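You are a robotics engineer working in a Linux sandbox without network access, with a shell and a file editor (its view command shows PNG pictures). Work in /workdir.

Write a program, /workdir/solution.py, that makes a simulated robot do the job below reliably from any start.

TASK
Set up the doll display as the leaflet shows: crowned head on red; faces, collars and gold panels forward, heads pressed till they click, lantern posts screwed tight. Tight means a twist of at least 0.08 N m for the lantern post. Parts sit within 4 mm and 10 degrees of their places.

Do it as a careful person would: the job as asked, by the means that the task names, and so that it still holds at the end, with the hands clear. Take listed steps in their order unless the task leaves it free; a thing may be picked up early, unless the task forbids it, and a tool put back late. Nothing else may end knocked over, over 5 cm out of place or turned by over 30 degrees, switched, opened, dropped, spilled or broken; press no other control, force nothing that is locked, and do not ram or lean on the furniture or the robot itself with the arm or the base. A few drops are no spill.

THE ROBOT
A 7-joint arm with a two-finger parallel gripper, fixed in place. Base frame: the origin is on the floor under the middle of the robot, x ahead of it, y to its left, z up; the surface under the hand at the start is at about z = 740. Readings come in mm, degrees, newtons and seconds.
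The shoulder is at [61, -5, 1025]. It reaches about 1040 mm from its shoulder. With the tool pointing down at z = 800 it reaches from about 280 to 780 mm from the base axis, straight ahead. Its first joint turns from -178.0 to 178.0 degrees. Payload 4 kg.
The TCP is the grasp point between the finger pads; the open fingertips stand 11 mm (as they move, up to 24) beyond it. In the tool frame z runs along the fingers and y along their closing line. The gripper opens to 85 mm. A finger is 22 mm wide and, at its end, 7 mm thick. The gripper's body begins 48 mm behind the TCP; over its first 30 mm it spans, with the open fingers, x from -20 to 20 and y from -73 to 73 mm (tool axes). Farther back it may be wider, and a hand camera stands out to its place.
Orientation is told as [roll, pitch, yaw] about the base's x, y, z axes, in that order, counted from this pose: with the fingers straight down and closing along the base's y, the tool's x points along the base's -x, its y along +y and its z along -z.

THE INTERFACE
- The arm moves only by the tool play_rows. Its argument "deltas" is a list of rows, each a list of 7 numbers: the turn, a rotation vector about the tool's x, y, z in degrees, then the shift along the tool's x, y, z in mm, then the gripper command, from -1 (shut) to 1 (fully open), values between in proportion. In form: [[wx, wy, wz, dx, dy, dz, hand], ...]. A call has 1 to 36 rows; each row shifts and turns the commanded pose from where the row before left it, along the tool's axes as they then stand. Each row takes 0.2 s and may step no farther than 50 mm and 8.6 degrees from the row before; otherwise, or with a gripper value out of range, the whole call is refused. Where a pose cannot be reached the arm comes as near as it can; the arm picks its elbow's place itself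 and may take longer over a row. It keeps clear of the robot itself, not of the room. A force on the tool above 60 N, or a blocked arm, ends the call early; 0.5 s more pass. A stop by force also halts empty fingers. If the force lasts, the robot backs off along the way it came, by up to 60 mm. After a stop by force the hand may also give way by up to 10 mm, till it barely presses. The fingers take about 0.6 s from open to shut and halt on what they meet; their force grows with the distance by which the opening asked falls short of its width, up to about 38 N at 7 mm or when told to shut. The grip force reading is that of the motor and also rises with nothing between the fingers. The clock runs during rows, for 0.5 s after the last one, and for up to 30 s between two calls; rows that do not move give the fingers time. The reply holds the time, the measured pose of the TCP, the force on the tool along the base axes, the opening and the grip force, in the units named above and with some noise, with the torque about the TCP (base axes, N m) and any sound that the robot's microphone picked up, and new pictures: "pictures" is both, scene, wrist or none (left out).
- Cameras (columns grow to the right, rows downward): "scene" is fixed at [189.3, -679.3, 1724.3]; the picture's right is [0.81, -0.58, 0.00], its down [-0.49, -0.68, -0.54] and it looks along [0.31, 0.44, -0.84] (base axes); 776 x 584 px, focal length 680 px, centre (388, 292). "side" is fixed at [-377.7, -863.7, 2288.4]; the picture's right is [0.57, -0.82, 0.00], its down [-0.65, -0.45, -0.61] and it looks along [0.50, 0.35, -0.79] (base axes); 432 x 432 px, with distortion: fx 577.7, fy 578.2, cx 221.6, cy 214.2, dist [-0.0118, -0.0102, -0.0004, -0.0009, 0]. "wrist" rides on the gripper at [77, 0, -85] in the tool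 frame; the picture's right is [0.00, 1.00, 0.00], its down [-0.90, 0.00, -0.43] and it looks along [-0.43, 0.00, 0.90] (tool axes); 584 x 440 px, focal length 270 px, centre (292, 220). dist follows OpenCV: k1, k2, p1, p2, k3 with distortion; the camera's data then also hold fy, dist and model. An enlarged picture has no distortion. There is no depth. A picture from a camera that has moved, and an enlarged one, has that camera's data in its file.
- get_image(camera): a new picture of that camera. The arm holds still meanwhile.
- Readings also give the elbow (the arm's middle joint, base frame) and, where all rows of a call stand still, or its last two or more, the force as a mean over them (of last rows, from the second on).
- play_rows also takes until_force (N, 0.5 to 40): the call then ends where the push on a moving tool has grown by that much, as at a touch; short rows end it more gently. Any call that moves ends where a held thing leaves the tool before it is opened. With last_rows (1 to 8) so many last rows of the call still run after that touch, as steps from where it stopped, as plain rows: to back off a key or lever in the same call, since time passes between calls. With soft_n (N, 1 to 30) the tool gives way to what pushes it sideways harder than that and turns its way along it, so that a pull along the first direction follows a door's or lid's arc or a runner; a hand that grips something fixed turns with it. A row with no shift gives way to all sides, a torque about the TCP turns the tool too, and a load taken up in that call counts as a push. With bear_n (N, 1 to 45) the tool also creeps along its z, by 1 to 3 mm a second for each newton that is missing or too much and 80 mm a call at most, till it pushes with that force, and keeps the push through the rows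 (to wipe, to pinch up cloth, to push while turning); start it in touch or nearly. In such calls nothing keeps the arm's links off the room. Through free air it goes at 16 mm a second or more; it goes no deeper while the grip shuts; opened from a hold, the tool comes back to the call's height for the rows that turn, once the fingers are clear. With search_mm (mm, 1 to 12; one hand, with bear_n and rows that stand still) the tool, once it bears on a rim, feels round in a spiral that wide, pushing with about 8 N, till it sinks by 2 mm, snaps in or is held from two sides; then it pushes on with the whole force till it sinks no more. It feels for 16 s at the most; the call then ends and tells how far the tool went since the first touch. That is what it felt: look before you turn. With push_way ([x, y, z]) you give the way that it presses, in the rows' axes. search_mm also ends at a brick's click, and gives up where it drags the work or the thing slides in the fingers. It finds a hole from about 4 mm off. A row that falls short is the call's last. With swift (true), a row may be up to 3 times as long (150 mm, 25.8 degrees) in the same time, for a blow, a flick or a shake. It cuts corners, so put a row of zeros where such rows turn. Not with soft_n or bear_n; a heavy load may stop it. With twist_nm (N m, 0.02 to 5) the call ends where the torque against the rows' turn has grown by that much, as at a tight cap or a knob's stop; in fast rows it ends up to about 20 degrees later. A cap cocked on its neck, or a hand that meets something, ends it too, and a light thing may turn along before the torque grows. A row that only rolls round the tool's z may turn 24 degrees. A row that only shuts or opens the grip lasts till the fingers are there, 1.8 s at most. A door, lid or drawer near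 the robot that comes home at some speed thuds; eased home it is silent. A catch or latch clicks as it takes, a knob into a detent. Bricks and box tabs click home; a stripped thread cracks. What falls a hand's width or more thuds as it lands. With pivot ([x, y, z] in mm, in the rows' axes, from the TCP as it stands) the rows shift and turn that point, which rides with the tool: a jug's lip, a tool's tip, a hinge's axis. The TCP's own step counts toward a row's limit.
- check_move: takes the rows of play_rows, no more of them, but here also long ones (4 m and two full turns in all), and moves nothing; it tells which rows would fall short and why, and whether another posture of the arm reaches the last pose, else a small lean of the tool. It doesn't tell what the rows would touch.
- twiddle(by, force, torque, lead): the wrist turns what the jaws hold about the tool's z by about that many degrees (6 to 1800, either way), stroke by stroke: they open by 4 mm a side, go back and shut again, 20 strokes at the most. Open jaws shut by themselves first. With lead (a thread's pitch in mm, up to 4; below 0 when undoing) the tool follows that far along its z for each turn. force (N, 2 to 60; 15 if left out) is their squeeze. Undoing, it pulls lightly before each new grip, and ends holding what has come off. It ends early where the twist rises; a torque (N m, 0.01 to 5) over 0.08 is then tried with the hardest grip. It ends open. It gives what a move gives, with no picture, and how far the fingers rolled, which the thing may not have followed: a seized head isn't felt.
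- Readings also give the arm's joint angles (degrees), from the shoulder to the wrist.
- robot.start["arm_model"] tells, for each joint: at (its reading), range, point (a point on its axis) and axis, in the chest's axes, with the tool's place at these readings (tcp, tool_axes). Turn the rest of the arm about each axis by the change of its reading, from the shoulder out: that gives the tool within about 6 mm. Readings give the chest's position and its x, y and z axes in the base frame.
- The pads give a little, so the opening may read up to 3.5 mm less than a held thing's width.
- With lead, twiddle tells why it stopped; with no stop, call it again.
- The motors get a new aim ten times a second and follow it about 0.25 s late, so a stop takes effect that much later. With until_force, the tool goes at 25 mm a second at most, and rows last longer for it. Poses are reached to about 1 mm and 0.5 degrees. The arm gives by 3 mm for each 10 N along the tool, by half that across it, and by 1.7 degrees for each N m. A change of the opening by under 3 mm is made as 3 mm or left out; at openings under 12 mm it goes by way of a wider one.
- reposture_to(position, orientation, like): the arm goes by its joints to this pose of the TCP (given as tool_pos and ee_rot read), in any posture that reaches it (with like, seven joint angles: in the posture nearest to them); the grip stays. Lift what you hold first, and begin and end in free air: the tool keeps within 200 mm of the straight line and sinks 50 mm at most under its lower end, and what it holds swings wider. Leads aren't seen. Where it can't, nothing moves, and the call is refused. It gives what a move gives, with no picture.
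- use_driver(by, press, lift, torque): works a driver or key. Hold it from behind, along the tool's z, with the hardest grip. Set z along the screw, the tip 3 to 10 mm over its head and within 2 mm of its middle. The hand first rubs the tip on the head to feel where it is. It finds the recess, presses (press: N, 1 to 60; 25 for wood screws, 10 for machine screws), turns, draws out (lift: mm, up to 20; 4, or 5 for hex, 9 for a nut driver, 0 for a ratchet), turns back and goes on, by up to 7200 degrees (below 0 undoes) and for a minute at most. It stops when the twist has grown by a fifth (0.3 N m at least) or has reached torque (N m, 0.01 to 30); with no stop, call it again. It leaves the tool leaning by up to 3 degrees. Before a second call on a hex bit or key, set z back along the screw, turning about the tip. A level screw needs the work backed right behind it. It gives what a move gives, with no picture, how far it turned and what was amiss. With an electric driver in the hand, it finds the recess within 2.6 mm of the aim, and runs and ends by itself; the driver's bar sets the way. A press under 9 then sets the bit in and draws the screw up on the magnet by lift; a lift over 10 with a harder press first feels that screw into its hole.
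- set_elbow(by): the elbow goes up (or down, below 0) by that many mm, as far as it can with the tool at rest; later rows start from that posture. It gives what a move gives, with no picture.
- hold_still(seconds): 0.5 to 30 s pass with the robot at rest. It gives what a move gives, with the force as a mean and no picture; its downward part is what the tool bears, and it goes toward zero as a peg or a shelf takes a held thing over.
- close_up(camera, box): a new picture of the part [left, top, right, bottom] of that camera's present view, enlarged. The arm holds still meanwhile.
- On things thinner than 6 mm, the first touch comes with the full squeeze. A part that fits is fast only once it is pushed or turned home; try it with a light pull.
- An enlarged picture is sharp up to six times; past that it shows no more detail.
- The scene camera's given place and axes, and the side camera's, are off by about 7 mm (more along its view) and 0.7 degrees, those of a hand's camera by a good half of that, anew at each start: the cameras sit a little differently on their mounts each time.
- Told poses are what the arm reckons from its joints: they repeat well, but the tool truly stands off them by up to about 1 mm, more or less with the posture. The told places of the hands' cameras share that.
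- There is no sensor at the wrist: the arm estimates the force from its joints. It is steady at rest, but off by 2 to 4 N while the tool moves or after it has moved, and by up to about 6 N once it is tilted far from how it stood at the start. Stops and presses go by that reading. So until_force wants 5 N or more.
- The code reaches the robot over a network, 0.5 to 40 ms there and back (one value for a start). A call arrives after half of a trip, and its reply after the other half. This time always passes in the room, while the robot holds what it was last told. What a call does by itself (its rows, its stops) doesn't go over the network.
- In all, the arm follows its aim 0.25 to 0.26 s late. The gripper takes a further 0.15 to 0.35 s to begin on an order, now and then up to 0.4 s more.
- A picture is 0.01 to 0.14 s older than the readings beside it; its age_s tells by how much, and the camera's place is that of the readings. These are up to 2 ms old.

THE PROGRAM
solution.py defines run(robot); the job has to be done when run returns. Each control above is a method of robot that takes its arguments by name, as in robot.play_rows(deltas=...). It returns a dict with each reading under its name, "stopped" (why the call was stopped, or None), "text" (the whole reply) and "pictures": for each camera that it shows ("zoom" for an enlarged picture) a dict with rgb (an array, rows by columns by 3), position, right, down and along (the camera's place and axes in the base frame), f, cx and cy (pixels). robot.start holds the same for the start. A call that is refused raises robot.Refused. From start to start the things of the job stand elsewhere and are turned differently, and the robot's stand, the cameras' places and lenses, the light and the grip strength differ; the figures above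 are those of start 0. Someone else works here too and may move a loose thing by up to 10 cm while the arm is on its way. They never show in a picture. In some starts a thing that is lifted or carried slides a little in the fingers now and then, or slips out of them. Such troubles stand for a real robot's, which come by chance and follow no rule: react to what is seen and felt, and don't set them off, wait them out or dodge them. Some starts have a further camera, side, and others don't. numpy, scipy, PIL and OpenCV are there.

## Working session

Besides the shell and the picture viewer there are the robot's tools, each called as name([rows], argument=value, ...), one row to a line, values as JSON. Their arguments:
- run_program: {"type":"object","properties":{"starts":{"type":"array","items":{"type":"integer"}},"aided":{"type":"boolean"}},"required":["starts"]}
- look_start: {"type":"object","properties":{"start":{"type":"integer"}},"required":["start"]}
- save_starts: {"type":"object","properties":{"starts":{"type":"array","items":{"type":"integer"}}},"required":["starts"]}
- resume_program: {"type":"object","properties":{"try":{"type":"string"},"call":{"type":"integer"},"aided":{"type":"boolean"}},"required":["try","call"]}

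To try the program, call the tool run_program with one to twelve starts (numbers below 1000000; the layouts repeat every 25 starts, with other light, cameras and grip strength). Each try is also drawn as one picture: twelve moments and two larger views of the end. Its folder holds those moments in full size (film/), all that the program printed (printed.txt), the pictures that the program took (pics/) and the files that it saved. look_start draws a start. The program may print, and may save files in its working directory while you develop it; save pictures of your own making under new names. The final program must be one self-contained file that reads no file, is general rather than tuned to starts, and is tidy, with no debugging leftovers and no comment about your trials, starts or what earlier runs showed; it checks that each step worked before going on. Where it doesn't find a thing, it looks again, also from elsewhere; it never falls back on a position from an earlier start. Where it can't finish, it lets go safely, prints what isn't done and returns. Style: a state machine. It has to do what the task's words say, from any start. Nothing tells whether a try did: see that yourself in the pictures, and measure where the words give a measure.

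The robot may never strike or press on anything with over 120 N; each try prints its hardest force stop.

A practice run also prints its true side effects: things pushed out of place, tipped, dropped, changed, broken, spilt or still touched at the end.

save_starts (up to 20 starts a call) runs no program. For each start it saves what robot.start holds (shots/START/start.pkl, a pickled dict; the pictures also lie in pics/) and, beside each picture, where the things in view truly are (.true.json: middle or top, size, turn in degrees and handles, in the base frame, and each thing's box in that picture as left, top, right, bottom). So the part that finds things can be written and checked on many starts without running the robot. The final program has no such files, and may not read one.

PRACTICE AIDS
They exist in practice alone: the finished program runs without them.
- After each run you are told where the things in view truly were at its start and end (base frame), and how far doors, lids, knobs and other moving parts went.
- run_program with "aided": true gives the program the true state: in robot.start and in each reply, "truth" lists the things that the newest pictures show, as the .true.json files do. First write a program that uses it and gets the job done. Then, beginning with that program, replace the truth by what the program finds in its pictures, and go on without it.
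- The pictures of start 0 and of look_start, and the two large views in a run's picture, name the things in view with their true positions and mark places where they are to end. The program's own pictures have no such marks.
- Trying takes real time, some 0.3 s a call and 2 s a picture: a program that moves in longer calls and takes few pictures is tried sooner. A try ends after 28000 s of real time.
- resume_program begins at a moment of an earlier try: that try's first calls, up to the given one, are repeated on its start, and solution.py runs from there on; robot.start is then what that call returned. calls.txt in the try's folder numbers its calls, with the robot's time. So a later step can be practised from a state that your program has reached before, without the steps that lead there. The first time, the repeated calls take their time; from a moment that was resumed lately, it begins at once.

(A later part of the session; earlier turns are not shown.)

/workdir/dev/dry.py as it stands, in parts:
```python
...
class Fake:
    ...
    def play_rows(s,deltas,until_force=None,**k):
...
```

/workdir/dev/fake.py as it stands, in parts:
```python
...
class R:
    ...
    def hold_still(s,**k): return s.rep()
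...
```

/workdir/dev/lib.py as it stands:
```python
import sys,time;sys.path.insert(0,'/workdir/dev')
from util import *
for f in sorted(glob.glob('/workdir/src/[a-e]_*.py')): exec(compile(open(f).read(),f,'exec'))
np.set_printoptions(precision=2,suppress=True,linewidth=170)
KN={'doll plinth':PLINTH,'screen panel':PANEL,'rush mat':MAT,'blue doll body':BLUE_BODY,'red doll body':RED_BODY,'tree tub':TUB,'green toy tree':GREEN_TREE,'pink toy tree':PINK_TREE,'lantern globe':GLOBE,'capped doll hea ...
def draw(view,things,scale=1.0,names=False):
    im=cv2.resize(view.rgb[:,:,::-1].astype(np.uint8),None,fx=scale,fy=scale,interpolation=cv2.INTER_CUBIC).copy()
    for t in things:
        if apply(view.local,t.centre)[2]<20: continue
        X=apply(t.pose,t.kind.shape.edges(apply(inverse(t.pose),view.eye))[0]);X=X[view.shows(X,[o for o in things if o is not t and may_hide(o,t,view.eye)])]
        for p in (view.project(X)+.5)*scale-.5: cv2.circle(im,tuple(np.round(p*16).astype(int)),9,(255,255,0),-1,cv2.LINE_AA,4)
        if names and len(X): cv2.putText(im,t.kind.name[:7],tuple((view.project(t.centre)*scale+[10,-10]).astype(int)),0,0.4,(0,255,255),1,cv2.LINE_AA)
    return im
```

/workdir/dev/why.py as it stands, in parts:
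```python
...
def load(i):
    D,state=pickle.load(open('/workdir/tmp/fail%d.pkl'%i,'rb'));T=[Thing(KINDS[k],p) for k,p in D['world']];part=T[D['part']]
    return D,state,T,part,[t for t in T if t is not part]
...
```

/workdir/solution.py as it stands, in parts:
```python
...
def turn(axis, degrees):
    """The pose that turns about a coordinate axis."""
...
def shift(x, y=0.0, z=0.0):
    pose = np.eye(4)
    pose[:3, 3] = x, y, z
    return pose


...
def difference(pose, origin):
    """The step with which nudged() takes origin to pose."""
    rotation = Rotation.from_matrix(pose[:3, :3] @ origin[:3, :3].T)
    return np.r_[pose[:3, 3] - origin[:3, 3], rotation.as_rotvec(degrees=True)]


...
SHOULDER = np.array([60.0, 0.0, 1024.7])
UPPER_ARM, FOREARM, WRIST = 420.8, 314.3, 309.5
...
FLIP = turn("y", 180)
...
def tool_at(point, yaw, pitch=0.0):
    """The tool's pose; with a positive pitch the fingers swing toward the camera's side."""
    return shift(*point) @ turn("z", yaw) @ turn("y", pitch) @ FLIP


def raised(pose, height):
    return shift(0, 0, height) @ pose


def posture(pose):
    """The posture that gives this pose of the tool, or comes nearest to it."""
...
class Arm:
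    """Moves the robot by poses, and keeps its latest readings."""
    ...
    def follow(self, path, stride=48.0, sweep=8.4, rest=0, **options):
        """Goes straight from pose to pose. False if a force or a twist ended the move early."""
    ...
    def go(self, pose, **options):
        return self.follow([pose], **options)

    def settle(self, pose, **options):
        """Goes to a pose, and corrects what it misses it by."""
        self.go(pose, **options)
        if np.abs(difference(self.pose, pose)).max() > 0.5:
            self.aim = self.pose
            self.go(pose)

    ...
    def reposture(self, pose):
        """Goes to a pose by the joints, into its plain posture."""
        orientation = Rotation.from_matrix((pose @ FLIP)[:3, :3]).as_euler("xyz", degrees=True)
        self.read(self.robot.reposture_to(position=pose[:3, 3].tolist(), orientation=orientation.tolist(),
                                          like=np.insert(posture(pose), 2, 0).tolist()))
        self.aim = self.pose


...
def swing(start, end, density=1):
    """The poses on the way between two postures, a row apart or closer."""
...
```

```bash
cd /workdir && cat dev/dry.py dev/all.sh dev/why.py dev/hooks.py dev/mk.sh dev/ed.py dev/brief.sh
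```

```text
"""dry.py [seed] layouts... : the state machine on a kinematic robot with perfect sight. seed>0 scatters the loose parts anew"""
import os;os.environ['OMP_NUM_THREADS']=os.environ['OPENBLAS_NUM_THREADS']='1'
import sys,glob,pickle,time,traceback
for f in sorted(glob.glob('/workdir/src/[a-f]_*.py')): exec(compile(open(f).read(),f,'exec'))
np.set_printoptions(precision=1,suppress=True,linewidth=170)
KINDS={k.name:k for k in list(globals().values()) if isinstance(k,Kind)}
WORLDS=pickle.load(open('/workdir/tmp/worlds.pkl','rb'));RNG=np.random.default_rng(0);VERBOSE=os.environ.get('V')
class Fake:
    class Refused(Exception): pass
    def __init__(s):
        s.T=tool_at((540,0,1110),180,20);s.gap=85;s.clock=0;s.rolled=0;s.least=(99,'');s.start=s.rep()
    def rep(s,**k):
        return {'clock':s.clock,'tool_pos':list(s.T[:3,3]),'ee_rot':list(Rotation.from_matrix((s.T@FLIP)[:3,:3]).as_euler('xyz',degrees=True)),'contact_force':[0,0,0],'torque':[0,0,0.3*(s.gap<25 and s.rolled>2*1500)],'finger_gap':s.gap,'joint angles':list(np.insert(posture(s.T),2,0)),'stopped':None,**k}
    def play_rows(s,deltas,until_force=None,**k):
        b=s.b;s.clock+=.5;others=Obstacles([t for t in b.things if t is not b.job.part])
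        for d in deltas:
            assert np.linalg.norm(d[3:6])<=50 and (np.linalg.norm(d[:3])<=8.6 or (np.abs(d[:2]).max()<1e-3 and abs(d[2])<=24)),d
            T=s.T@motion(np.r_[d[3:6],d[:3]]);q=posture(T);s.clock+=.2
            if q[2]<3 or q[2]>147 or q[4]>119 or abs(q[5])>178: return s.rep(**{'out of reach':1})
            s.T=T;s.gap=(d[6]+1)*42.5
            if s.gap<1: s.gap=POST.grips[0].width if b.state=='screw' else b.transfer.grip.width
            s.rolled=(s.rolled+np.linalg.norm(d[:3]))*(b.state=='screw')
            s.least=min(s.least,(round(float(others.room(T,hand_boxes(s.gap))),1),b.state+' '+b.job.kind.name))
            if until_force and b.holding:
                h=(T@b.job.part.place)[2,3]-b.goal.pose[2,3]-b.job.kind.proud*(b.goal.holder is b.plinth and until_force<15)
                if h<0: s.T=raised(T,-h);return s.rep(stopped='force',heard='snap' if until_force>15 else None)
        return s.rep()
    def set_elbow(s,by): return s.rep()
    def reposture_to(s,position,orientation,like=None): s.T=shift(*position);s.T[:3,:3]=Rotation.from_euler('xyz',orientation,degrees=True).as_matrix()@FLIP[:3,:3];return s.rep()
def jiggle(t,s): t.pose=t.pose if t.holder is not None and not isinstance(t.holder,Arm) else nudged(t.pose,RNG.normal(size=6)*s)
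def fit(*a,**k): return 0.8
def fit_held(part,*a): jiggle(part,[.4,.4,.4,.5,.5,.3]);return .8
Camera.wide=Camera.zoom=lambda *a:None
Builder.look_round=lambda s:None
Builder.refresh=lambda s,t,v:t and jiggle(t,[.3,.3,0,0,0,.1])
Builder.identify=lambda s,t,v:jiggle(t,[.5,.5,0,0,0,.3])
Builder.is_seated=lambda *a:True
def wrap_state(name):
    f=getattr(Builder,name)
    def g(self):
        self.state=name
        try: r=f(self)
        except Exception as e:
            self.notes.append('!%s %s: %s'%(name,self.job.kind.name,e))
            if not isinstance(e,Trouble): traceback.print_exc()
            if not hasattr(self,'first'): self.first=1;pickle.dump((dump(self),name),open('/workdir/tmp/fail%d.pkl'%self.layout,'wb'))
            raise
        if name=='plan':
            tr=self.transfer;t=[round(180-lean(p@tr.grasp)) for p in (self.job.part.pose,tr.goal)]
            if VERBOSE: print(self.job.kind.name,self.goal.holder and self.goal.holder.kind.name,t,'cost %.1f'%tr.cost,tr.gaps)
        if name=='release' and self.goal.holder is not self.plinth: self.notes.append('park %s %s'%(self.job.kind.name[-5:],self.goal.holder.kind.name if self.goal.holder else round(lean(self.goal.pose))))
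        return r
    setattr(Builder,name,g)
for n in 'choose plan approach grip carry insert press release verify screw recover inspect give_up'.split(): wrap_state(n)
def dump(b):
    T=b.fixtures+b.parts
    return dict(world=[(t.kind.name,t.pose) for t in T],part=b.job.part and T.index(b.job.part),seat=b.job.seat,aim=b.arm.aim,gap=b.arm.gap,table=b.table,holding=b.holding,transfer=b.transfer and (b.transfer.grasp,b.transfer.goal,b.transfer.gaps))
def build(i,seed=0):
    w,table,_=WORLDS[i];r=Fake();b=r.b=Builder(r);b.table,b.set_up,b.notes,b.layout=table,True,[],i;b.survey=b.choose;w=list(w);rng=np.random.default_rng(seed*100+i)
    for t in b.fixtures+b.parts:
        if t.kind is not PANEL: k=[n for n,_ in w].index(t.kind.name);t.place=w.pop(k)[1]
    for t in b.parts if seed else ():
        if t.kind is not PANEL:
            P=t.place;others=KDTree(Obstacles([o for o in b.things if o is not t]).points[:,:2])
            for _ in range(30):
                t.place=nudged(P,[*rng.uniform(-60,60,2),0,0,0,rng.uniform(-180,180)]);pts=apply(t.place,t.kind.shape.hull)
                if others.query(Obstacles([t]).points[:,:2])[0].min()>15 and inset(table,t.centre)>40 and 270<np.linalg.norm((t.centre-SHOULDER)[:2])<800: break
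            else: t.place=P
    return b
if __name__=='__main__':
    seed=int(sys.argv[1]);print_=print
    for i in map(int,sys.argv[2:]):
        b=build(i,seed);t0=time.process_time();print=print_ if VERBOSE else lambda *a,**k:None
        b.run();print=print_;notes=[n if (c:=b.notes.count(n))==1 else '%s x%d'%(n,c) for n in dict.fromkeys(b.notes)]
        print(i,'ok' if all(j.done for j in b.jobs) else 'FAIL','sim %d cpu %d'%(b.arm.robot.clock,time.process_time()-t0),'least',*b.arm.robot.least,'|','; '.join(notes),flush=True)
cd /workdir/dev; (python dry.py ${1:-0} $(seq 0 2 24) > /tmp/d0.txt 2>&1 & python dry.py ${1:-0} $(seq 1 2 23) > /tmp/d1.txt 2>&1; wait); cat /tmp/d0.txt /tmp/d1.txt | sort -n | cut -c1-220
from dry import *
def load(i):
    D,state=pickle.load(open('/workdir/tmp/fail%d.pkl'%i,'rb'));T=[Thing(KINDS[k],p) for k,p in D['world']];part=T[D['part']]
    return D,state,T,part,[t for t in T if t is not part]
def topview(T,centre,tools=(),half=150,px=300):
    im=np.full((px,px,3),150,np.uint8);s=px/2/half;P=[]
    for t in T:
        p,_,_,m=t.kind.shape.surface(2.0 if t.kind.shape.radius<100 else 4.0);P.append(np.c_[apply(t.pose,p),[hash(x)%7 for x in m]])
    P=np.vstack(P);P=P[np.argsort(P[:,2])];to=lambda p:(np.array([-(p[...,1]-centre[1]),-(p[...,0]-centre[0])]).T*s+px/2).astype(np.int32)
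    for q,p in zip(to(P),P):
        if 0<=q.min() and q.max()<px: cv2.circle(im,tuple(q),2,[int(c) for c in cv2.applyColorMap(np.uint8([[np.clip((p[2]-740)*2,0,255)]]),cv2.COLORMAP_TURBO)[0,0]],-1)
    for tool,gap in tools:
        for lo,hi in hand_boxes(gap):
            for sd in (1,-1):
                C=np.array(list(itertools.product(*zip(lo,hi))))*[1,sd,1];cv2.polylines(im,[cv2.convexHull(to(apply(tool,C)))],True,(255,255,255),1)
    cv2.arrowedLine(im,(25,25),tuple((25+(to(SHOULDER)-px/2)/np.linalg.norm(to(SHOULDER)-px/2)*22).astype(int)),(0,0,0),2);return im
if __name__=='__main__':
    from show import tile
    ims=[]
    for i in map(int,sys.argv[1:]):
        D,state,T,part,others=load(i);O=Obstacles(others);seat=T[0].pose@D['seat']
        if state=='plan':
            pick=[(g,G) for g,G in grasps(part.kind,part.pose) if np.isfinite(awkwardness(part.pose@G))]
            rooms=[max(stance(part,part.pose@G@shift(0,0,d-g.depths[0]),g.width,O,-5)[1] for d in g.depths) for g,G in pick[::max(1,len(pick)//40)]]
            place=[(g,G) for g,G in grasps(part.kind,seat) if np.isfinite(awkwardness(seat@G))]
            r2=[max(stance(Thing(part.kind,seat),seat@G@shift(0,0,d-g.depths[0]),g.width,O,-5)[1] for d in g.depths) for g,G in place[::max(1,len(place)//40)]]
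            print(i,part.kind.name,'r %.0f'%np.linalg.norm((part.centre-SHOULDER)[:2]),'pick',len(pick),np.sort(rooms)[::-1][:4],'seat r %.0f'%np.linalg.norm((seat[:3,3]-SHOULDER)[:2]),len(place),np.sort(r2)[::-1][:4])
            ims.append(topview(T,part.centre))
        else:
            print(i,state,part.kind.name,'aim',D['aim'][:3,3],posture(D['aim']),'gap',D['gap'],'room',[round(float(Obstacles(others if D['holding'] else T).room(raised(D['aim'],h),hand_boxes(35))),1) for h in range(0,101,20)],[strain(raised(D['aim'],h))<99 for h in range(0,101,20)])
            ims.append(topview(T,D['aim'][:3,3],[(D['aim'],35)],250))
        cv2.putText(ims[-1],'%d %s'%(i,part.kind.name),(60,20),0,.5,(0,0,0),1,cv2.LINE_AA)
    cv2.imwrite('/tmp/s.png',tile(ims,5))


# ======== development hooks
import time, pickle, os, sys, traceback
np.set_printoptions(precision=1, suppress=True, linewidth=200)
LOG = open('log.txt', 'w', buffering=1); os.makedirs('v', exist_ok=True); DEV = dict(n=0, t0=time.time(), b=None)
LIMIT = 4200
KINDS = {k.name: k for k in list(globals().values()) if isinstance(k, Kind)}
def log(*a): print('%4d %5.0f' % (DEV['n'], DEV['b'].arm.reply.get('clock', 0)), *a, file=LOG)
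def world(b):
    T = b.fixtures + b.parts
    return [(t.kind.name, t.place, None if t.holder is None else 'arm' if t.holder is b.arm else T.index(t.holder)) for t in T]
def wrap_state(name):
    f = getattr(Builder, name)
    def g(self):
        DEV['b'] = self; t = time.process_time(); log('==', name, self.job.kind.name if name != 'choose' else '')
        if name in ('choose', 'carry', 'screw'):
            T = self.fixtures + self.parts
            pickle.dump(dict(world=world(self), jobs=[(T.index(j.part) if j.part else None, j.placed, j.done) for j in self.jobs], mount=self.camera.mount, tone=self.camera.tone, table=self.table, opening=self.arm.opening, state=name, job=self.jobs.index(self.job),
                             transfer=self.transfer and (self.job.kind.grips.index(self.transfer.grip) if self.transfer.grip in self.job.kind.grips else 0, self.transfer.grasp, self.transfer.goal, self.transfer.gaps),
                             goal=self.goal and (self.goal.place, self.goal.holder and T.index(self.goal.holder))), open('v/state%04d.pkl' % DEV['n'], 'wb'))
        try: r = f(self)
        except Exception as e:
            log('  !!', repr(e), '' if isinstance(e, Trouble) else traceback.format_exc()); raise
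        if name == 'plan':
            tr = self.transfer; g = tr.grasp
            log('  plan', self.goal.holder.kind.name if self.goal.holder else 'table', 'w', tr.grip.width, 'gaps', tr.gaps, 'cost %.1f' % tr.cost, 'tilt', round(180 - lean(self.job.part.pose @ g)), round(180 - lean(tr.goal @ g)), 'cpu %.1f' % (time.process_time() - t))
        if name in ('survey', 'search'): log('  lost', [t.kind.name for t in self.lost], 'cpu %.1f' % (time.process_time() - t), 'mount', difference(inverse(CAMERA) @ self.camera.mount, np.eye(4)))
        return r
    setattr(Builder, name, g)
for _n in 'survey search choose plan approach grip carry insert press release verify screw recover inspect give_up report'.split(): wrap_state(_n)
def wrap_fit(name):
    f = globals()[name]
    def g(thing, views, things, *a, **k):
        top = sys._getframe(1).f_code.co_name not in ('best_fit', 'recognise', 'calibrate', 'fit_held', 'pinpoint'); before = thing.pose
        q = f(thing, views, things, *a, **k); views = views if isinstance(views, list) else [views]
        if top: log('  %s %s q=%s' % (name, thing.kind.name, q and round(q, 2)), 'view', [getattr(v, 'id', 0) for v in views][:3], 'moved', difference(thing.pose, before) if name != 'fit_held' else difference(inverse(views[0].tool) @ thing.pose, inverse(views[0].tool) @ before))
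        if top and len(views) == 1 and name != 'spin': DEV.setdefault('fits', []).append((views[0].id, thing.kind.name, before, thing.pose)); pickle.dump(DEV['fits'], open('v/fits.pkl', 'wb'))
        return q
    globals()[name] = g
for _n in ('fit', 'best_fit', 'pinpoint', 'fit_held'): wrap_fit(_n)
def wrap_cam(name):
    f = getattr(Camera, name)
    def g(self, *a):
        v = f(self, *a); v.id = DEV['n']; p = DEV['pic']
        pickle.dump(dict(pic=dict(jpg=cv2.imencode('.png', p['rgb'])[1], f=p['f'], cx=p['cx'], cy=p['cy']), pose=v.tool, gap=self.arm.gap, mount=self.mount, tone=v.tone, world=world(DEV['b'])), open('v/%04d.pkl' % v.id, 'wb'))
        return v
    setattr(Camera, name, g)
wrap_cam('wide'); wrap_cam('zoom')
class Spy:
    def __init__(s, r): s.r = r; s.start = r.start; s.Refused = r.Refused
    def __getattr__(s, name):
        def g(**k):
            if time.time() - DEV['t0'] > LIMIT: raise KeyboardInterrupt('dev wall-clock guard')
            r = getattr(s.r, name)(**k); DEV['n'] += 1
            if name in ('get_image', 'close_up'): DEV['pic'] = list(r['pictures'].values())[0]
            b = DEV['b']; extra = ''
            if name == 'play_rows' and 'until_force' in k and b.holding:
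                P = shift(*r['tool_pos']); P[:3, :3] = Rotation.from_euler('xyz', r['ee_rot'], degrees=True).as_matrix() @ FLIP[:3, :3]
                extra = difference(inverse(b.goal.pose) @ P @ b.job.part.place, np.eye(4))
            if name == 'set_elbow' or r.get('stopped') or r.get('heard') or 'until_force' in k or (name == 'play_rows' and not np.any(np.array(k['deltas'])[:, :6])):
                log('   ', name[:5], k.get('until_force', ''), extra, 'F', r['contact_force'], 'Tz', r['torque'][2], 'gap', r['finger_gap'], 'q3', r['joint angles'][2], 'HEARD ' + str(r['heard']) if r.get('heard') else '', str(r['stopped'] or '')[:50])
            return r
        return g
def restore(b, run, n):
    S = pickle.load(open('/workdir/runs/%s/v/state%04d.pkl' % (run, n), 'rb')); T = b.fixtures + b.parts; DEV['n'] = n
    for t, (_, place, h) in zip(T, S['world']): t.place, t.holder = place, None if h is None else b.arm if h == 'arm' else T[h]
    for j, (p, placed, done) in zip(b.jobs, S['jobs']): j.part, j.placed, j.done = None if p is None else T[p], placed, done
    b.camera.mount, b.camera.tone, b.table, b.arm.opening, b.job, b.set_up = S['mount'], S['tone'], S['table'], S['opening'], b.jobs[S['job']], True
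    if S['transfer']: b.transfer = Transfer(b.job.kind.grips[S['transfer'][0]], *S['transfer'][1:], 0)
    if S['goal']: b.goal = Thing(b.job.kind, S['goal'][0], None if S['goal'][1] is None else T[S['goal'][1]])
    first = getattr(b, S['state']); b.survey = first
def run(robot):
    b = DEV['b'] = Builder(Spy(robot))
    if RESUME: restore(b, *RESUME)
    if STOP: setattr(b, STOP, lambda: None)
    try: b.run()
    finally: log('end real %.0f cpu %.0f' % (time.time() - DEV['t0'], time.process_time())); pickle.dump((world(b), b.table), open('v/end.pkl', 'wb'))
# mk.sh [RESUME tuple] [STOP state] [extra file]
cd /workdir; cat src/[a-f]_*.py dev/hooks.py $3 > solution.py; echo "RESUME=${1:-None}; STOP=${2:-None}" >> solution.py; python -m py_compile solution.py
def sub(f,a,b):
    f='/workdir/'+f; s=open(f).read(); assert s.count(a)==1,(f,s.count(a),a); open(f,'w').write(s.replace(a,b))
def between(f,a,z,b):
    """replaces from the start of a up to the start of z"""
    f='/workdir/'+f; s=open(f).read(); assert s.count(a)==1,(f,s.count(a),a); i=s.index(a); j=s.index(z,i+1) if z else len(s); open(f,'w').write(s[:i]+b+s[j:])
A,B,C,D,E,F=['src/%s.py'%n for n in 'a_geometry b_parts c_arm d_vision e_plan f_task'.split()]
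# brief.sh RUN [from] [to] : the log without the routine lines
awk -v a=${2:-0} -v b=${3:-99999} '$1>=a && $1<=b' /workdir/runs/$1/log.txt | grep -v '== \(choose\|plan\|approach\|grip\|carry\|insert\|release\|verify\|recover\)' | grep -v 'play_   F\|set_e\|play_ 9.0\|  fit plinth' | sed -e 's/stopped in row.*//; s/view \[[0-9]*\] moved//; s/q3 .*[0-9]  //; s/Tz [-0-9.]* //; s/  */ /g; s/\[ /[/g; s/play_ //; s/ -\?0\. / 0 /g; s/ -\?0\. / 0 /g' | cut -c1-130
```

```bash
cd /workdir && ls shots | tr '\n' ' '; ls shots/6 shots/6/pics; cat dev/show.py; cat dev/worlds2.py; cd dev && python why.py 0 9 19 4 10 24 14 6 2 7 18
```

```text
0 1 10 11 12 13 14 15 16 17 18 19 2 20 21 22 23 24 3 4 5 6 7 8 9 shots/6:
pics
start.pkl

shots/6/pics:
000_scene.json
000_scene.png
000_scene.true.json
000_side.json
000_side.png
000_side.true.json
000_wrist.json
000_wrist.png
000_wrist.true.json
"""show.py RUN cols scale n1 n2 ... : views with the model drawn over them (fitted poses where recorded)"""
from lib import *
KINDS={k.name:k for k in list(globals().values()) if isinstance(k,Kind)}
class FakeArm:
    def __init__(s,pose): s.pose=pose
def load_view(run,n,fitted=True):
    D=pickle.load(open('/workdir/runs/%s/v/%04d.pkl'%(run,n),'rb'));p=D['pic']
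    v=View(dict(rgb=cv2.imdecode(p['jpg'],1),f=p['f'],cx=p['cx'],cy=p['cy']),D['pose'],D['gap'],D['mount']);v.set_tone(D['tone']);v.id=n;v.gap=D['gap']
    T=[Thing(KINDS[k],place) for k,place,h in D['world']];arm=FakeArm(D['pose'])
    for t,(k,place,h) in zip(T,D['world']): t.holder=None if h is None else arm if h=='arm' else T[h]
    v.fitted=[]
    f='/workdir/runs/%s/v/fits.pkl'%run
    if fitted and os.path.exists(f):
        for i,name,before,after in pickle.load(open(f,'rb')):
            if i==n:
                c=[t for t in T if t.known and t.kind.name==name]
                if c:
                    t=min(c,key=lambda t:np.linalg.norm(t.pose[:3,3]-before[:3,3]));t.pose=after;v.fitted.append(t)
    return v,T
def tile(ims,cols):
    h=max(i.shape[0] for i in ims);w=max(i.shape[1] for i in ims);rows=-(-len(ims)//cols)
    S=np.zeros((rows*h,cols*w,3),np.uint8)
    for k,i in enumerate(ims): S[k//cols*h:k//cols*h+i.shape[0],k%cols*w:k%cols*w+i.shape[1]]=i
    return S
if __name__=='__main__':
    cols,scale=int(sys.argv[2]),float(sys.argv[3]);ims=[];run=sys.argv[1]
    for a in sys.argv[4:]:
        if '_start' in a: run=a;continue
        raw=a.endswith('r');n=int(a.rstrip('r'))
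        v,T=load_view(run,n);im=draw(v,[] if raw else present(T),scale)
        cv2.putText(im,run[4:]+' '+str(n),(5,16),0,0.55,(0,255,255),1,cv2.LINE_AA);ims.append(im)
    cv2.imwrite('/tmp/s.png',tile(ims,cols))
from show import *
exec(open('worlds.py').read().split('W={}')[0])
W=pickle.load(open('/workdir/tmp/worlds0.pkl','rb'));R=pickle.load(open('/workdir/tmp/real.pkl','rb'));out={};ims=[]
for i in range(25):
    w,table,tp=W[i];st=pickle.load(open(f'/workdir/shots/{i}/start.pkl','rb'));v=fixed_view(st['pictures']['scene']);v.set_tone(v.table_tone() if v.table_tone() is not None else np.full(3,128.))
    T=[Thing(KINDS[k],p) for k,p in (R[i] if i in R and len(R[i])==21 else w)]
    if not (i in R and len(R[i])==21):
        L=[t for t in T if t.kind is LEAFLET][0];b=[t for t in T if t.kind is BLOCK][0];best=(0,None)
        yaw0=-45 if b.pose[1,3]>100 else -90
        for yaw in (yaw0-15,yaw0,yaw0+15,yaw0+30):
            for dx in (40,140,240):
                L.place=shift(*b.pose[:2,3],740)@turn('z',yaw)@shift(dx,150);q=fit(L,[v],[],(50,40,0,0,0,10));q=fit(L,[v],[],(12,12,6,0,0,2))
                if q>best[0]: best=(q,L.pose)
        L.place=best[1];print(i,round(best[0],2),end='; ')
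        for t in T:
            if t.kind in (CROWNED_HEAD,POST) and (not t.known or min(np.linalg.norm(t.centre-o.centre) for o in present(T) if o is not t)<40):
                if t.kind is POST and [o for o in T if o.kind is POST][0] is t: continue
                t.place=None;t.place=shift(*free_spots(b.centre,present(T),table)[0])@turn('z',37*i)@t.kind.rests[0];print('re',t.kind.name,end=' ')
        ims.append(cv2.resize(draw(v,[L]*1,1),None,fx=.3,fy=.3,interpolation=cv2.INTER_AREA));P=v.project(apply(L.pose,LEAFLET.shape.marks[0][0]))*.3;cv2.polylines(ims[-1],[P.astype(np.int32)],True,(0,0,255),1)
    out[i]=([(t.kind.name,t.pose) for t in T],table,tp)
pickle.dump(out,open('/workdir/tmp/worlds.pkl','wb'));cv2.imwrite('/tmp/s.png',tile(ims,6))
0 lantern post r 682 pick 14 [-0.72 -0.72 -1.   -1.  ] seat r 513 318 [12.21 12.21 12.21 12.21]
9 lantern post r 740 pick 10 [-1. -1. -1. -1.] seat r 360 276 [12.21 12.21 12.21 12.21]
19 lantern post r 751 pick 0 [] seat r 730 155 [12.21 12.21 12.21 12.21]
4 carry red body aim [656.15 488.34 822.67] [ 43.5   71.58  25.01  10.94  72.89 -46.78] gap 51.8 room [12.0, 12.0, 21.9, 29.3, 30.0, 30.0] [np.True_, np.True_, False, False, False, False]
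10 capped head r 484 pick 30 [-1. -1. -1. -1.] seat r 528 287 [11.1 11.1 11.1 11.1]
24 crowned head r 760 pick 9 [-1. -1. -1. -1.] seat r 707 147 [11.1 11.1 11.1 11.1]
14 mat r 811 pick 16 [ 1.13 -0.86 -1.   -1.  ] seat r 716 23 [7.7  7.7  7.59 7.31]
6 blue body r 814 pick 65 [ 0.89 -0.52 -0.52 -0.52] seat r 699 184 [11.06 11.05 11.05 11.05]
2 approach lantern post aim [727.05 253.27 843.87] [ 25.1   69.53  24.69  10.01  85.13 -86.73] gap 32.6 room [7.7, 11.3, 14.9, 30.0, 30.0, 30.0] [np.True_, np.True_, False, False, False, False]
7 carry screen panel aim [592.1  340.21 921.99] [35.33 55.18 41.42  5.6  88.4  47.97] gap 5.8 room [30.0, 30.0, 30.0, 30.0, 30.0, 30.0] [np.True_, np.True_, np.True_, np.True_, np.True_, False]
18 carry screen panel aim [695.05 264.64 922.11] [  22.62   62.72   24.72    0.     92.56 -103.79] gap 5.8 room [29.9, 30.0, 30.0, 30.0, 30.0, 30.0] [np.True_, False, False, False, False, False]
```

View /tmp/s.png

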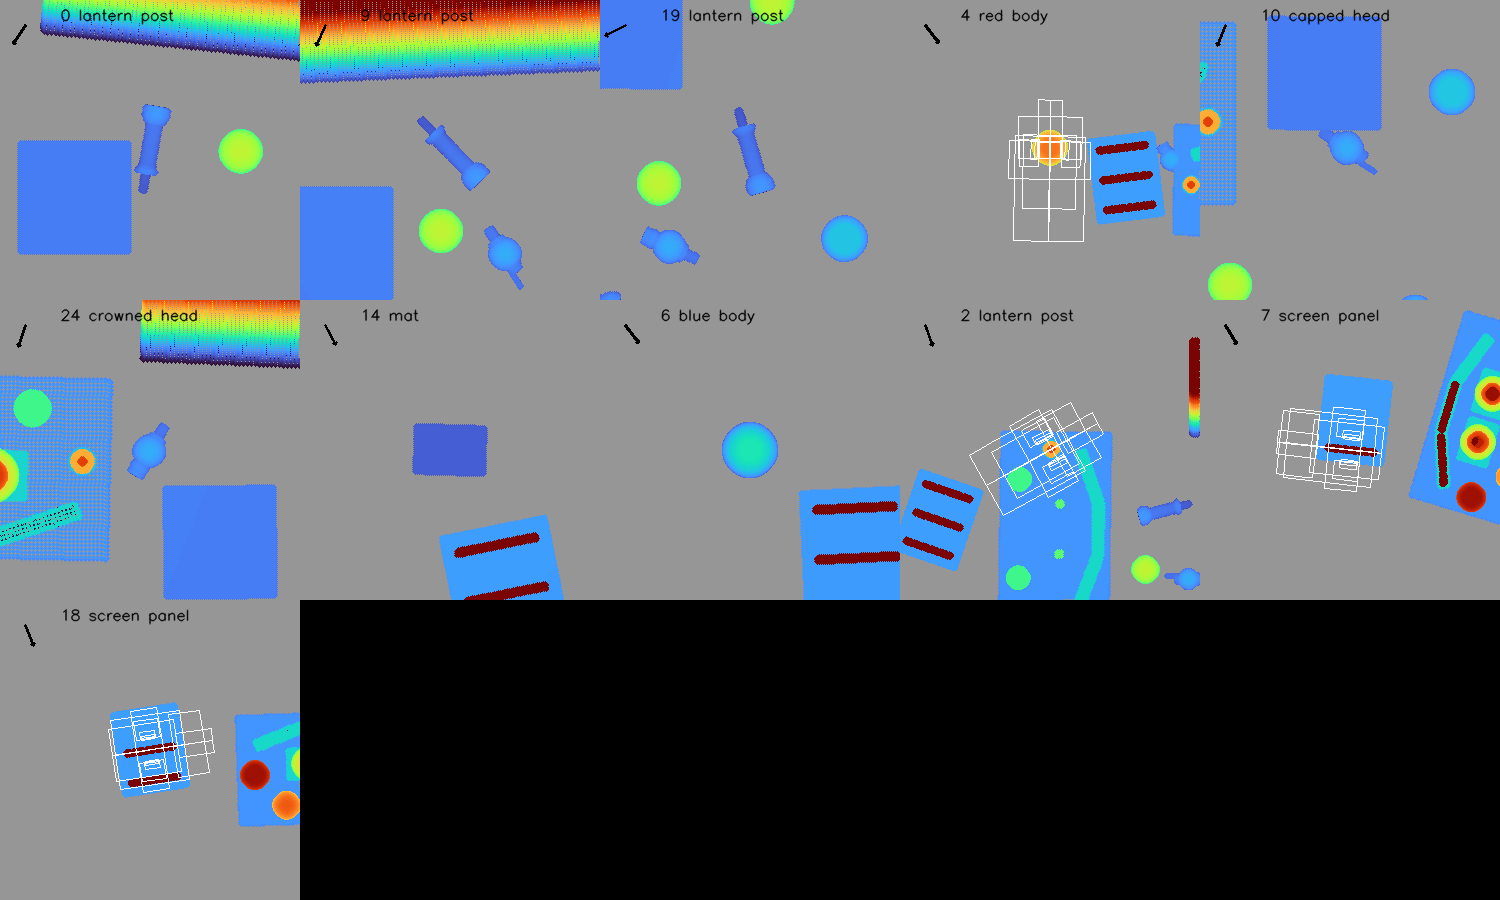

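View /workdir/shots/6/pics/000_scene.png

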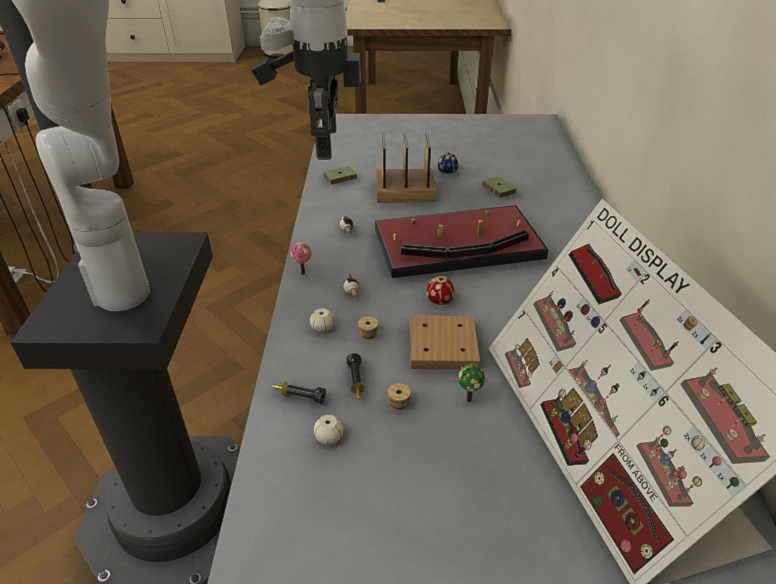

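```bash
cd /workdir && python - <<'E'
import pickle,numpy as np
for i in (0,6,14):
    s=pickle.load(open(f'shots/{i}/start.pkl','rb'));m=s['arm_model']
    if i==0: print(m)
    print([ (k,s[k]) for k in s if 'chest' in k])
print({tuple(np.round(pickle.load(open(f'shots/{i}/start.pkl','rb'))['chest position'])) for i in range(25)})
E
grep -n "screw" runs/023_start39/log.txt | head; awk '/== screw/{c++} c==1' runs/023_start39/log.txt | head -90 | cut -c1-110; sed -n 66,82p src/b_parts.py
```

```text
{'at': [10.76, 30.44, 42.79, 84.01, -20.99, 73.76, -146.03], 'range': [[-175.0, 175.0], [-126.0, 126.0], [-175.0, 175.0], [2.0, 145.0], [-175.0, 175.0], [-117.0, 117.0], [-175.0, 175.0]], 'point': [[60.0, 0.0, -128.4], [61.0, -5.3, 0.0], [166.9, 8.4, 181.4], [274.4, 33.5, 360.6], [443.2, -73.0, 300.1], [527.6, -129.6, 270.5], [527.7, -129.5, 103.0]], 'axis': [[0.0, 0.0, 1.0], [-0.1867, 0.9824, 0.0], [-0.4977, -0.0946, -0.8622], [0.4384, 0.8303, -0.3441], [-0.7963, 0.5364, 0.2797], [0.5586, 0.8294, -0.0003], [0.0002, 0.0002, 1.0]], 'slides': [False, False, False, False, False, False, False], 'tcp': [527.6, -129.5, -39.0], 'tool_axes': [[-1.0, -0.0001, 0.0002], [-0.0001, 1.0, -0.0002], [-0.0002, -0.0002, -1.0]]}
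[('chest position', [-0.1, 0.0, 1024.7]), ('chest axes', [[1.0, 0.0, 0.0], [0.0, 1.0, 0.0], [0.0, 0.0, 1.0]])]
[('chest position', [-0.1, 0.0, 1024.8]), ('chest axes', [[1.0, 0.0004, 0.0], [-0.0004, 1.0, 0.0], [0.0, 0.0, 1.0]])]
[('chest position', [-0.0, -0.0, 1024.9]), ('chest axes', [[1.0, 0.0004, 0.0], [-0.0004, 1.0, 0.0], [0.0, 0.0, 1.0]])]
{(np.float64(-0.0), np.float64(0.0), np.float64(1025.0))}
64:  92   139 == screw lantern post
108: 160   249 == screw lantern post
  92   139 == screw lantern post
  94   141   best_fit plinth q=0.77 view [94] moved [-1.   0.1  0.  -0.  -0.   0.2]
  97   143     play_ 9.0  F [-2.9, -0.2, 0.5] Tz -0.19 gap 32.3 q3 1.5  
  98   144     play_   F [-1.9, -0.5, -0.2] Tz -0.24 gap 21.6 q3 1.1  
 100   150     play_   F [-1.5, -4.2, 0.4] Tz -0.06 gap 21.6 q3 72.5  
 101   151     play_   F [-0.2, -2.3, 1.1] Tz -0.01 gap 32.8 q3 72.4  
 104   157     play_   F [-3.3, 0.2, 0.8] Tz -0.23 gap 21.6 q3 -22.0  
 106   162     play_   F [-2.6, -1.9, -3.1] Tz 0.01 gap 21.6 q3 55.2  
 107   163     play_   F [-0.1, -1.9, 1.5] Tz -0.01 gap 32.8 q3 55.2  
 111   170     play_   F [-3.5, -0.8, 0.3] Tz -0.16 gap 21.1 q3 -23.4  
 113   175     play_   F [-2.2, -3.3, -2.9] Tz 0.02 gap 20.9 q3 56.0  
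 114   176     play_   F [1.2, -2.9, 1.2] Tz 0.0 gap 32.3 q3 56.2  
 118   182     play_   F [-3.9, 0.1, -0.1] Tz -0.14 gap 20.9 q3 -22.7  
 120   187     play_   F [-0.4, -3.4, -1.2] Tz -0.08 gap 20.9 q3 56.8  
 121   188     play_   F [-0.5, -1.8, 1.3] Tz 0.04 gap 33.2 q3 56.8  
 125   195     play_   F [-2.7, 0.0, 0.8] Tz -0.19 gap 20.9 q3 -22.4  
 127   199     play_   F [-1.0, -4.2, -1.9] Tz -0.08 gap 20.9 q3 55.8  
 128   200     play_   F [-0.7, -1.4, 1.4] Tz -0.03 gap 33.2 q3 55.8  
 132   207     play_   F [-4.5, -0.4, 0.2] Tz -0.21 gap 21.1 q3 -24.3  
 134   211     play_   F [-1.2, -5.1, -1.3] Tz -0.05 gap 21.1 q3 55.3  
 135   212     play_   F [-0.7, -1.6, 0.8] Tz -0.11 gap 32.3 q3 55.3  
 139   219     play_   F [-4.2, -0.7, 0.8] Tz -0.2 gap 21.6 q3 -23.8  
 141   223     play_   F [-1.2, -3.4, -0.4] Tz 0.02 gap 21.6 q3 55.5  
 142   224     play_   F [0.4, -1.4, 1.3] Tz -0.12 gap 32.8 q3 55.5  
 142   226 == choose 
 142   226 == plan lantern post
 142   226   plan plinth w 13.4 gaps (35.4, 35.4) cost 6.5 tilt 31 60 cpu 0.2
 142   226 == approach lantern post
 144   231   best_fit lantern post q=0.64 view [144] moved [1.1 1.  0.  0.1 0.  0.4]
 145   231   pinpoint lantern post q=0.74 view [145] moved [-0.1 -0.3  0.2  0.1  0.   0.1]
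 145   231 == grip lantern post
 148   233     play_ 9.0  F [-2.0, 0.4, 0.0] Tz -0.01 gap 35.6 q3 35.1  
 149   234     play_   F [-1.9, 0.2, 0.0] Tz 0.01 gap 13.6 q3 35.1  
 150   237 == carry lantern post
 152   242   best_fit plinth q=0.68 view [152] moved [0.6 1.6 0.  0.  0.  0.4]
 153   242   fit_held lantern post q=0.71 view [153] moved [ 0.4  0.3 -0.9 -0.   0.3 -0. ]
 153   242 == insert lantern post
 156   245     play_ 7.0 [ 0.7  0.5  6.1  0.2  0.1 -0.3] F [-4.4, 0.7, -0.5] Tz -0.38 gap 13.6 q3 -16.7  stopp
 156   247 == release lantern post
 157   247     play_   F [-4.2, 0.5, -0.7] Tz -0.4 gap 35.6 q3 -16.7  
 158   249 == verify lantern post
 159   249   fit plinth q=0.76 view [159] moved [-1.3  0.6 -0.  -0.   0.  -0.1]
 160   249   fit lantern post q=0.62 view [160] moved [ 0.5 -0.9  2.   0.4 -0.1 -0. ]
 160   249 == choose 
        material[robe & (abs(angle) < 87) & (abs(z - collar(angle)) < 1.2)] = "white"
        material[np.maximum(abs(x), abs(y)) < 4.3] = "any"

    heights = np.linspace(16, 41, 22)
    seams = [curve(around(girth(heights) + 0.3, angle + np.degrees(side / girth(heights)), heights))
             for angle in (-150, -90, 90, 150) for side in (-0.55, 0.55)]
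    robe = Lathe([(0, 0, "any")] + arc(25.9, 23, 14, 0, 14, cloth, 5)[:-1] + arc(25.9, 31, 14, 14, 42.9, cloth)[:-1]
                 + [(9.3, 43.2, "wood"), (0, 43.2, "wood")])
    return Shape([robe], square_bore(8.55, 43.2) + seams, paint)


def head_shape(headgear, nape):
    """nape is the height at which the hair ends behind."""
    def girth(z):
        return np.sqrt(14.7 ** 2 - (z - 15.8) ** 2)

    def paint(x, y, z, material):
```

```bash
cd /workdir && awk '/== screw/{c++} c==2' runs/023_start39/log.txt | grep 'play_   F' | head -75 | sed 's/play_   //; s/ gap//' | cut -c1-62 | paste - - - | sed 's/  */ /g' | cut -c1-190; ls runs/023_start39 runs/023_start39/film
```

```text
 165 256 F [-0.6, -2.1, 2.3] Tz -0.04 21.1 q3 -10.8 	 167 262 F [-2.2, 0.7, 1.0] Tz -0.12 21.1 q3 77.2 	 168 263 F [-0.5, -1.1, 0.8] Tz -0.09 32.3 q3 77.2 
 172 270 F [0.0, 1.0, 0.6] Tz -0.08 21.1 q3 -61.4 	 174 275 F [1.5, -3.4, 1.3] Tz -0.03 21.1 q3 61.8 	 175 277 F [1.0, -0.5, 0.1] Tz 0.03 32.3 q3 61.6 
 179 284 F [-1.8, -1.0, -0.1] Tz -0.08 21.1 q3 -61.4 	 181 290 F [-1.2, -0.8, -1.2] Tz -0.1 21.1 q3 61.3 	 182 291 F [-0.3, -0.7, 0.9] Tz 0.02 32.3 q3 61.4 
 185 299 F [0.0, 0.3, 1.4] Tz -0.16 21.1 q3 -61.3 	 187 304 F [-1.3, 0.4, 0.6] Tz -0.16 21.1 q3 61.3 	 188 305 F [-0.6, 0.3, 0.6] Tz -0.14 32.3 q3 61.3 
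 191 312 F [-0.8, -2.1, 1.7] Tz -0.02 21.1 q3 -61.2 	 193 317 F [-3.6, -0.4, 1.4] Tz -0.03 21.1 q3 61.6 	 194 318 F [0.2, -0.7, 0.4] Tz -0.08 32.3 q3 61.4 
 197 326 F [-0.8, -0.3, 1.3] Tz -0.1 21.1 q3 -61.2 	 199 331 F [-1.2, -0.1, 1.0] Tz 0.06 21.1 q3 61.6 	 200 332 F [-0.8, -0.8, 0.6] Tz -0.05 32.3 q3 61.6 
 203 339 F [-0.7, -0.1, 2.7] Tz -0.07 21.1 q3 -61.2 	 205 344 F [-0.1, -2.1, -0.9] Tz 0.15 21.1 q3 61.7 	 206 345 F [0.1, -1.5, -0.4] Tz -0.08 32.3 q3 61.8 
runs/023_start39:
calls.txt
film
film.png
log.txt
pics
printed.txt
solution.py
v

runs/023_start39/film:
00_0s.png
01_22s.png
02_55s.png
03_80s.png
04_95s.png
05_126s.png
06_149s.png
07_178s.png
08_211s.png
09_263s.png
10_311s.png
11_366s.png
```

```bash
cd /workdir && cat > dev/e12.py <<'E'
def run(robot):
    np.set_printoptions(precision=2, suppress=True, linewidth=200); L=open('log.txt','w')
    arm=Arm(robot); arm.go(raised(arm.aim,1110-arm.aim[2,3])); arm.reposture(tool_at((540,0,1110),180,20))
    arm.follow(swing(arm.aim,tool_at((600,0,950),180,0)),rest=1)
    for name,f in (('row1',lambda:robot.play_rows(deltas=[[0]*6+[1]])),('row6',lambda:robot.play_rows(deltas=[[0]*6+[1]]*6)),('hold2',lambda:robot.hold_still(seconds=2)),('hold.5',lambda:robot.hold_still(seconds=.5))):
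        R=[f() for _ in range(10)]; print(name,np.std([r['torque'] for r in R],axis=0),np.mean([r['torque'] for r in R],axis=0),np.std([r['contact_force'] for r in R],axis=0),file=L)
    print(R[-1]['text'],file=L)
    for az,pitch,spin in ((0,30,0),(40,40,50)):
        P=lambda q4: shift(*SHOULDER)@turn('z',az)@shift(np.sqrt(UPPER_ARM**2+FOREARM**2+2*UPPER_ARM*FOREARM*np.cos(np.radians(q4))),0,0)@turn('z',180)@turn('y',pitch)@turn('z',spin)@FLIP@shift(0,0,WRIST)
        arm.follow(swing(arm.aim,raised(P(40),150)),rest=1)
        for q4 in (25,20,17,14,12,10,8,6):
            T=turn('y',0)@shift(*SHOULDER)@turn('z',az)@turn('y',-12)@turn('z',-az)@shift(*-SHOULDER)@P(q4)
            c=arm.reply['clock']
            try: arm.settle(T)
            except Trouble as e: print(e,file=L)
            print(az,q4,'real',arm.joints,'err',difference(arm.pose,T),'F',arm.reply['contact_force'],'dt %.1f'%(arm.reply['clock']-c),file=L)
    arm.follow(swing(arm.aim,tool_at((600,0,1000),180,0)),rest=1)
    for yaw in (100,40,25,15,10,5,0,-5,-10,-20,-30):
        T=tool_at((600,0,1000),yaw,0);c=arm.reply['clock']
        try: arm.settle(T)
        except Trouble as e: print(e,file=L)
        print(yaw,posture(T)[5].round(),'real',arm.joints,'err',difference(arm.pose,T).round(1),'dt %.1f'%(arm.reply['clock']-c),file=L)
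E
cat src/[a-e]_*.py dev/e12.py > solution.py; python -m py_compile solution.py
```

```text
(no output)
```

run_program(starts=[3])

```text
start 3: the program ran to its end; ended at 120 s after 90 calls; force stops 3, the hardest at 67 N; side effects: none; picture: runs/024_start3/film.png
truly, at the start (base frame, mm): doll plinth middle [412.0, 379.0, 768.0], turned -44.0 degrees; screen panel middle [199.0, 545.0, 806.0], turned -23.0 degrees; screen panel middle [218.0, 591.0, 806.0], turned -23.0 degrees; screen panel middle [237.0, 637.0, 806.0], turned -23.0 degrees; rush mat middle [538.0, 615.0, 747.0], turned 108.0 degrees; blue doll body middle [254.0, 310.0, 761.0], turned 166.0 degrees; tree tub middle [604.0, -41.0, 753.0], turned 4.0 degrees; green toy tree middle [709.0, 116.0, 775.0], turned 100.0 degrees; lantern globe middle [494.0, 37.0, 757.0], turned -153.0 degrees; rush mat middle [57.0, 557.0, 747.0], turned 45.0 degrees; red doll body middle [185.0, 404.0, 761.0], turned 122.0 degrees; tree tub middle [336.0, 141.0, 753.0], turned 73.0 degrees; pink toy tree middle [646.0, 338.0, 775.0], turned -167.0 degrees; lantern globe middle [285.0, 218.0, 757.0], turned -78.0 degrees; capped doll head middle [509.0, 183.0, 754.0], turned 111.0 degrees; lantern post middle [401.0, 195.0, 752.0], turned 163.0 degrees
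truly, at the end (base frame, mm): doll plinth middle [412.0, 379.0, 768.0], turned -44.0 degrees; screen panel middle [199.0, 545.0, 806.0], turned -23.0 degrees; screen panel middle [218.0, 591.0, 806.0], turned -23.0 degrees; screen panel middle [237.0, 637.0, 806.0], turned -23.0 degrees; rush mat middle [538.0, 615.0, 747.0], turned 108.0 degrees; blue doll body middle [254.0, 310.0, 761.0], turned 166.0 degrees; tree tub middle [604.0, -41.0, 753.0], turned 4.0 degrees; green toy tree middle [709.0, 116.0, 775.0], turned 100.0 degrees; lantern globe middle [494.0, 37.0, 757.0], turned -153.0 degrees; rush mat middle [57.0, 557.0, 747.0], turned 45.0 degrees; red doll body middle [185.0, 404.0, 761.0], turned 122.0 degrees; tree tub middle [336.0, 141.0, 753.0], turned 73.0 degrees; pink toy tree middle [646.0, 338.0, 775.0], turned -167.0 degrees; lantern globe middle [285.0, 218.0, 757.0], turned -78.0 degrees; capped doll head middle [509.0, 183.0, 754.0], turned 111.0 degrees; lantern post middle [401.0, 195.0, 752.0], turned 163.0 degrees
```

```bash
cd /workdir && cat runs/024_start3/log.txt | cut -c1-200; tail -32 runs/024_start3/calls.txt | cut -c1-160 | grep -n -i "force\|stop" | head
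```

```text
row1 [0.   0.01 0.  ] [ 0.01  0.2  -0.22] [0.07 0.07 0.04]
row6 [0.01 0.01 0.  ] [ 0.01  0.21 -0.22] [0.1  0.04 0.06]
hold2 [0.01 0.01 0.01] [-0.    0.22 -0.2 ] [0.07 0.07 0.05]
hold.5 [0.01 0.   0.  ] [-0.01  0.23 -0.19] [0.05 0.06 0.07]
clock: 69.8
tool_pos: [600.7, 0.4, 950.2]
ee_rot: [-0.3, 0.1, -179.9]
contact_force: [0.4, 0.6, 0.3]
mean force: [0.41, 0.69, 0.36]
torque: [0.02, 0.23, -0.19]
finger_gap: 85.1
grasp_force: 0.0
joint angles: [0.2, 35.6, 0.8, 74.4, -0.8, 70.0, 0.8]
elbow: [305.0, -4.9, 1367.0]
chest position: [0.1, 0.1, 1024.7]
chest axes: [[1.0, 0.0, 0.0], [0.0, 1.0, 0.0], [0.0, 0.0, 1.0]]
0 25 real [ 0.3 67.2  1.9 25.4 -2.  45.3  0.8] err [ 0.15  0.5  -0.19 -0.22 -0.1   0.1 ] F [-1.4, -0.8, 1.9] dt 1.9
0 20 real [ 0.3 69.2  2.  20.6 -2.1 48.1  0.7] err [ 0.16 -0.1   0.14 -0.22 -0.1  -0.  ] F [-0.5, 1.2, 1.0] dt 0.7
0 17 real [ 0.2 71.1  2.1 16.  -2.3 50.9  0.2] err [ 0.9   0.6   0.81  0.22 -0.   -0.2 ] F [-1.2, 0.0, 2.6] dt 1.5
0 14 real [ 0.1 72.2  2.2 13.5 -2.3 52.3  0.1] err [ 0.41  0.2  -0.12  0.22  0.1  -0.2 ] F [-2.3, -0.9, 1.9] dt 0.7
0 12 real [ 0.1 72.9  2.2 11.8 -2.3 53.4  0.6] err [-0.38  0.2   0.39 -0.15  0.1   0.17] F [-1.6, -0.8, 2.0] dt 1.4
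0 10 real [ 0.1 73.9  2.2  9.4 -2.4 54.7  0.5] err [ 0.15  0.2   0.14 -0.15  0.1   0.07] F [-1.8, -0.4, 3.3] dt 1.6
0 8 real [-0.1 74.1  2.   9.3 -2.7 54.5  0.6] err [ 0.08 -0.4  -0.17  0.37 -0.1   0.13] F [-2.3, 0.3, 1.2] dt 1.4
0 6 real [ 0.2 75.2  2.6  6.7 -2.2 56.  -0.4] err [ 0.53  0.5  -1.03 -0.07 -0.1  -0.37] F [-1.3, 0.3, 1.9] dt 1.4
40 25 real [38.2 65.3 -6.  27.5  5.9 44.4 49.6] err [-28.86 -28.33 -22.64  -6.02   6.77   0.69] F [-4.7, -2.8, 4.6] dt 2.5
40 20 real [38.5 66.5 -6.  24.   5.8 45.7 49.5] err [-28.75 -24.98 -14.92  -5.11   6.2    0.56] F [-4.6, -2.4, 4.3] dt 2.5
40 17 real [38.8 68.  -6.1 19.6  5.6 47.9 49.8] err [-26.92 -21.39  -7.45  -4.53   5.74   0.7 ] F [-5.6, -3.3, 3.6] dt 2.4
40 14 real [38.8 68.7 -6.3 18.4  5.4 47.3 50.1] err [-26.02 -19.48  -4.47  -3.7    4.98   0.85] F [-37.2, -30.7, 20.8] dt 2.0
40 12 real [38.9 70.7 -6.5 13.1  4.9 50.7 51. ] err [-24.89 -18.28  -0.47  -3.63   5.08   1.21] F [-38.3, -32.0, 22.1] dt 1.6
40 10 real [39.4 73.  -5.7  7.1  4.8 54.5 51. ] err [-24.49 -17.83   1.48  -4.1    4.91   0.94] F [-39.9, -33.9, 22.7] dt 1.6
40 8 real [39.6 74.7 -5.5  3.1  4.5 57.  51.2] err [-24.73 -18.35   1.78  -4.31   4.96   0.97] F [-39.9, -35.6, 24.0] dt 1.5
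40 6 real [39.3 74.7 -5.9  2.3  4.  57.9 52.2] err [-24.9  -18.94   2.52  -4.22   5.41   1.63] F [-9.9, -10.1, 2.4] dt 1.8
100 -80.0 real [ 13.2  34.5  25.2  69.3 -14.5  79.2 -69.1] err [ 0.2  0.4  0.   0.3 -0.   0.2] dt 3.3
40 -140.0 real [  20.2   36.5   39.    69.7  -22.4   81.1 -123.5] err [ 0.2 -0.4  0.4  0.1 -0.2 -0.1] dt 2.0
25 -155.0 real [  21.7   37.3   42.4   69.5  -24.6   82.1 -137.1] err [ 0.2  0.   0.3  0.2  0.1 -0.1] dt 1.0
15 -165.0 real [  23.4   38.2   46.2   69.7  -27.    82.7 -145.2] err [ 0.3  0.1 -0.1  0.3  0.1  0.1] dt 0.9
10 -170.0 real [  24.1   38.6   47.5   69.6  -27.4   83.  -150.1] err [ 0.   0.1 -0.1 -0.1  0.2 -0.2] dt 0.7
5 -175.0 real [  24.5   38.8   48.5   69.8  -28.1   83.2 -154.3] err [-0.2 -0.5 -0.5 -0.   0.1  0.1] dt 1.4
0 180.0 real [  25.    39.1   49.7   69.8  -28.9   83.5 -158.8] err [-0.1  0.5 -0.2 -0.   0.1  0.2] dt 0.7
-5 175.0 real [  25.5   39.4   50.9   69.9  -29.6   83.7 -163.6] err [-0.3 -0.3 -0.5 -0.1  0.1 -0.2] dt 0.7
-10 170.0 real [  25.9   39.7   52.    69.9  -30.4   84.  -168.1] err [ 0.2 -0.2 -0.4  0.  -0.  -0.2] dt 0.8
-20 160.0 real [  28.    41.3   57.3   70.   -33.8   85.4 -175.6] err [ 0.3 -0.5 -0.2 -0.  -0.1 -0.2] dt 0.9
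-30 150.0 real [  33.7   50.2   79.5   70.6  -49.7   94.7 -175.2] err [-0.4 -1.2  0.7  0.3 -0.2 -0. ] dt 1.6
```

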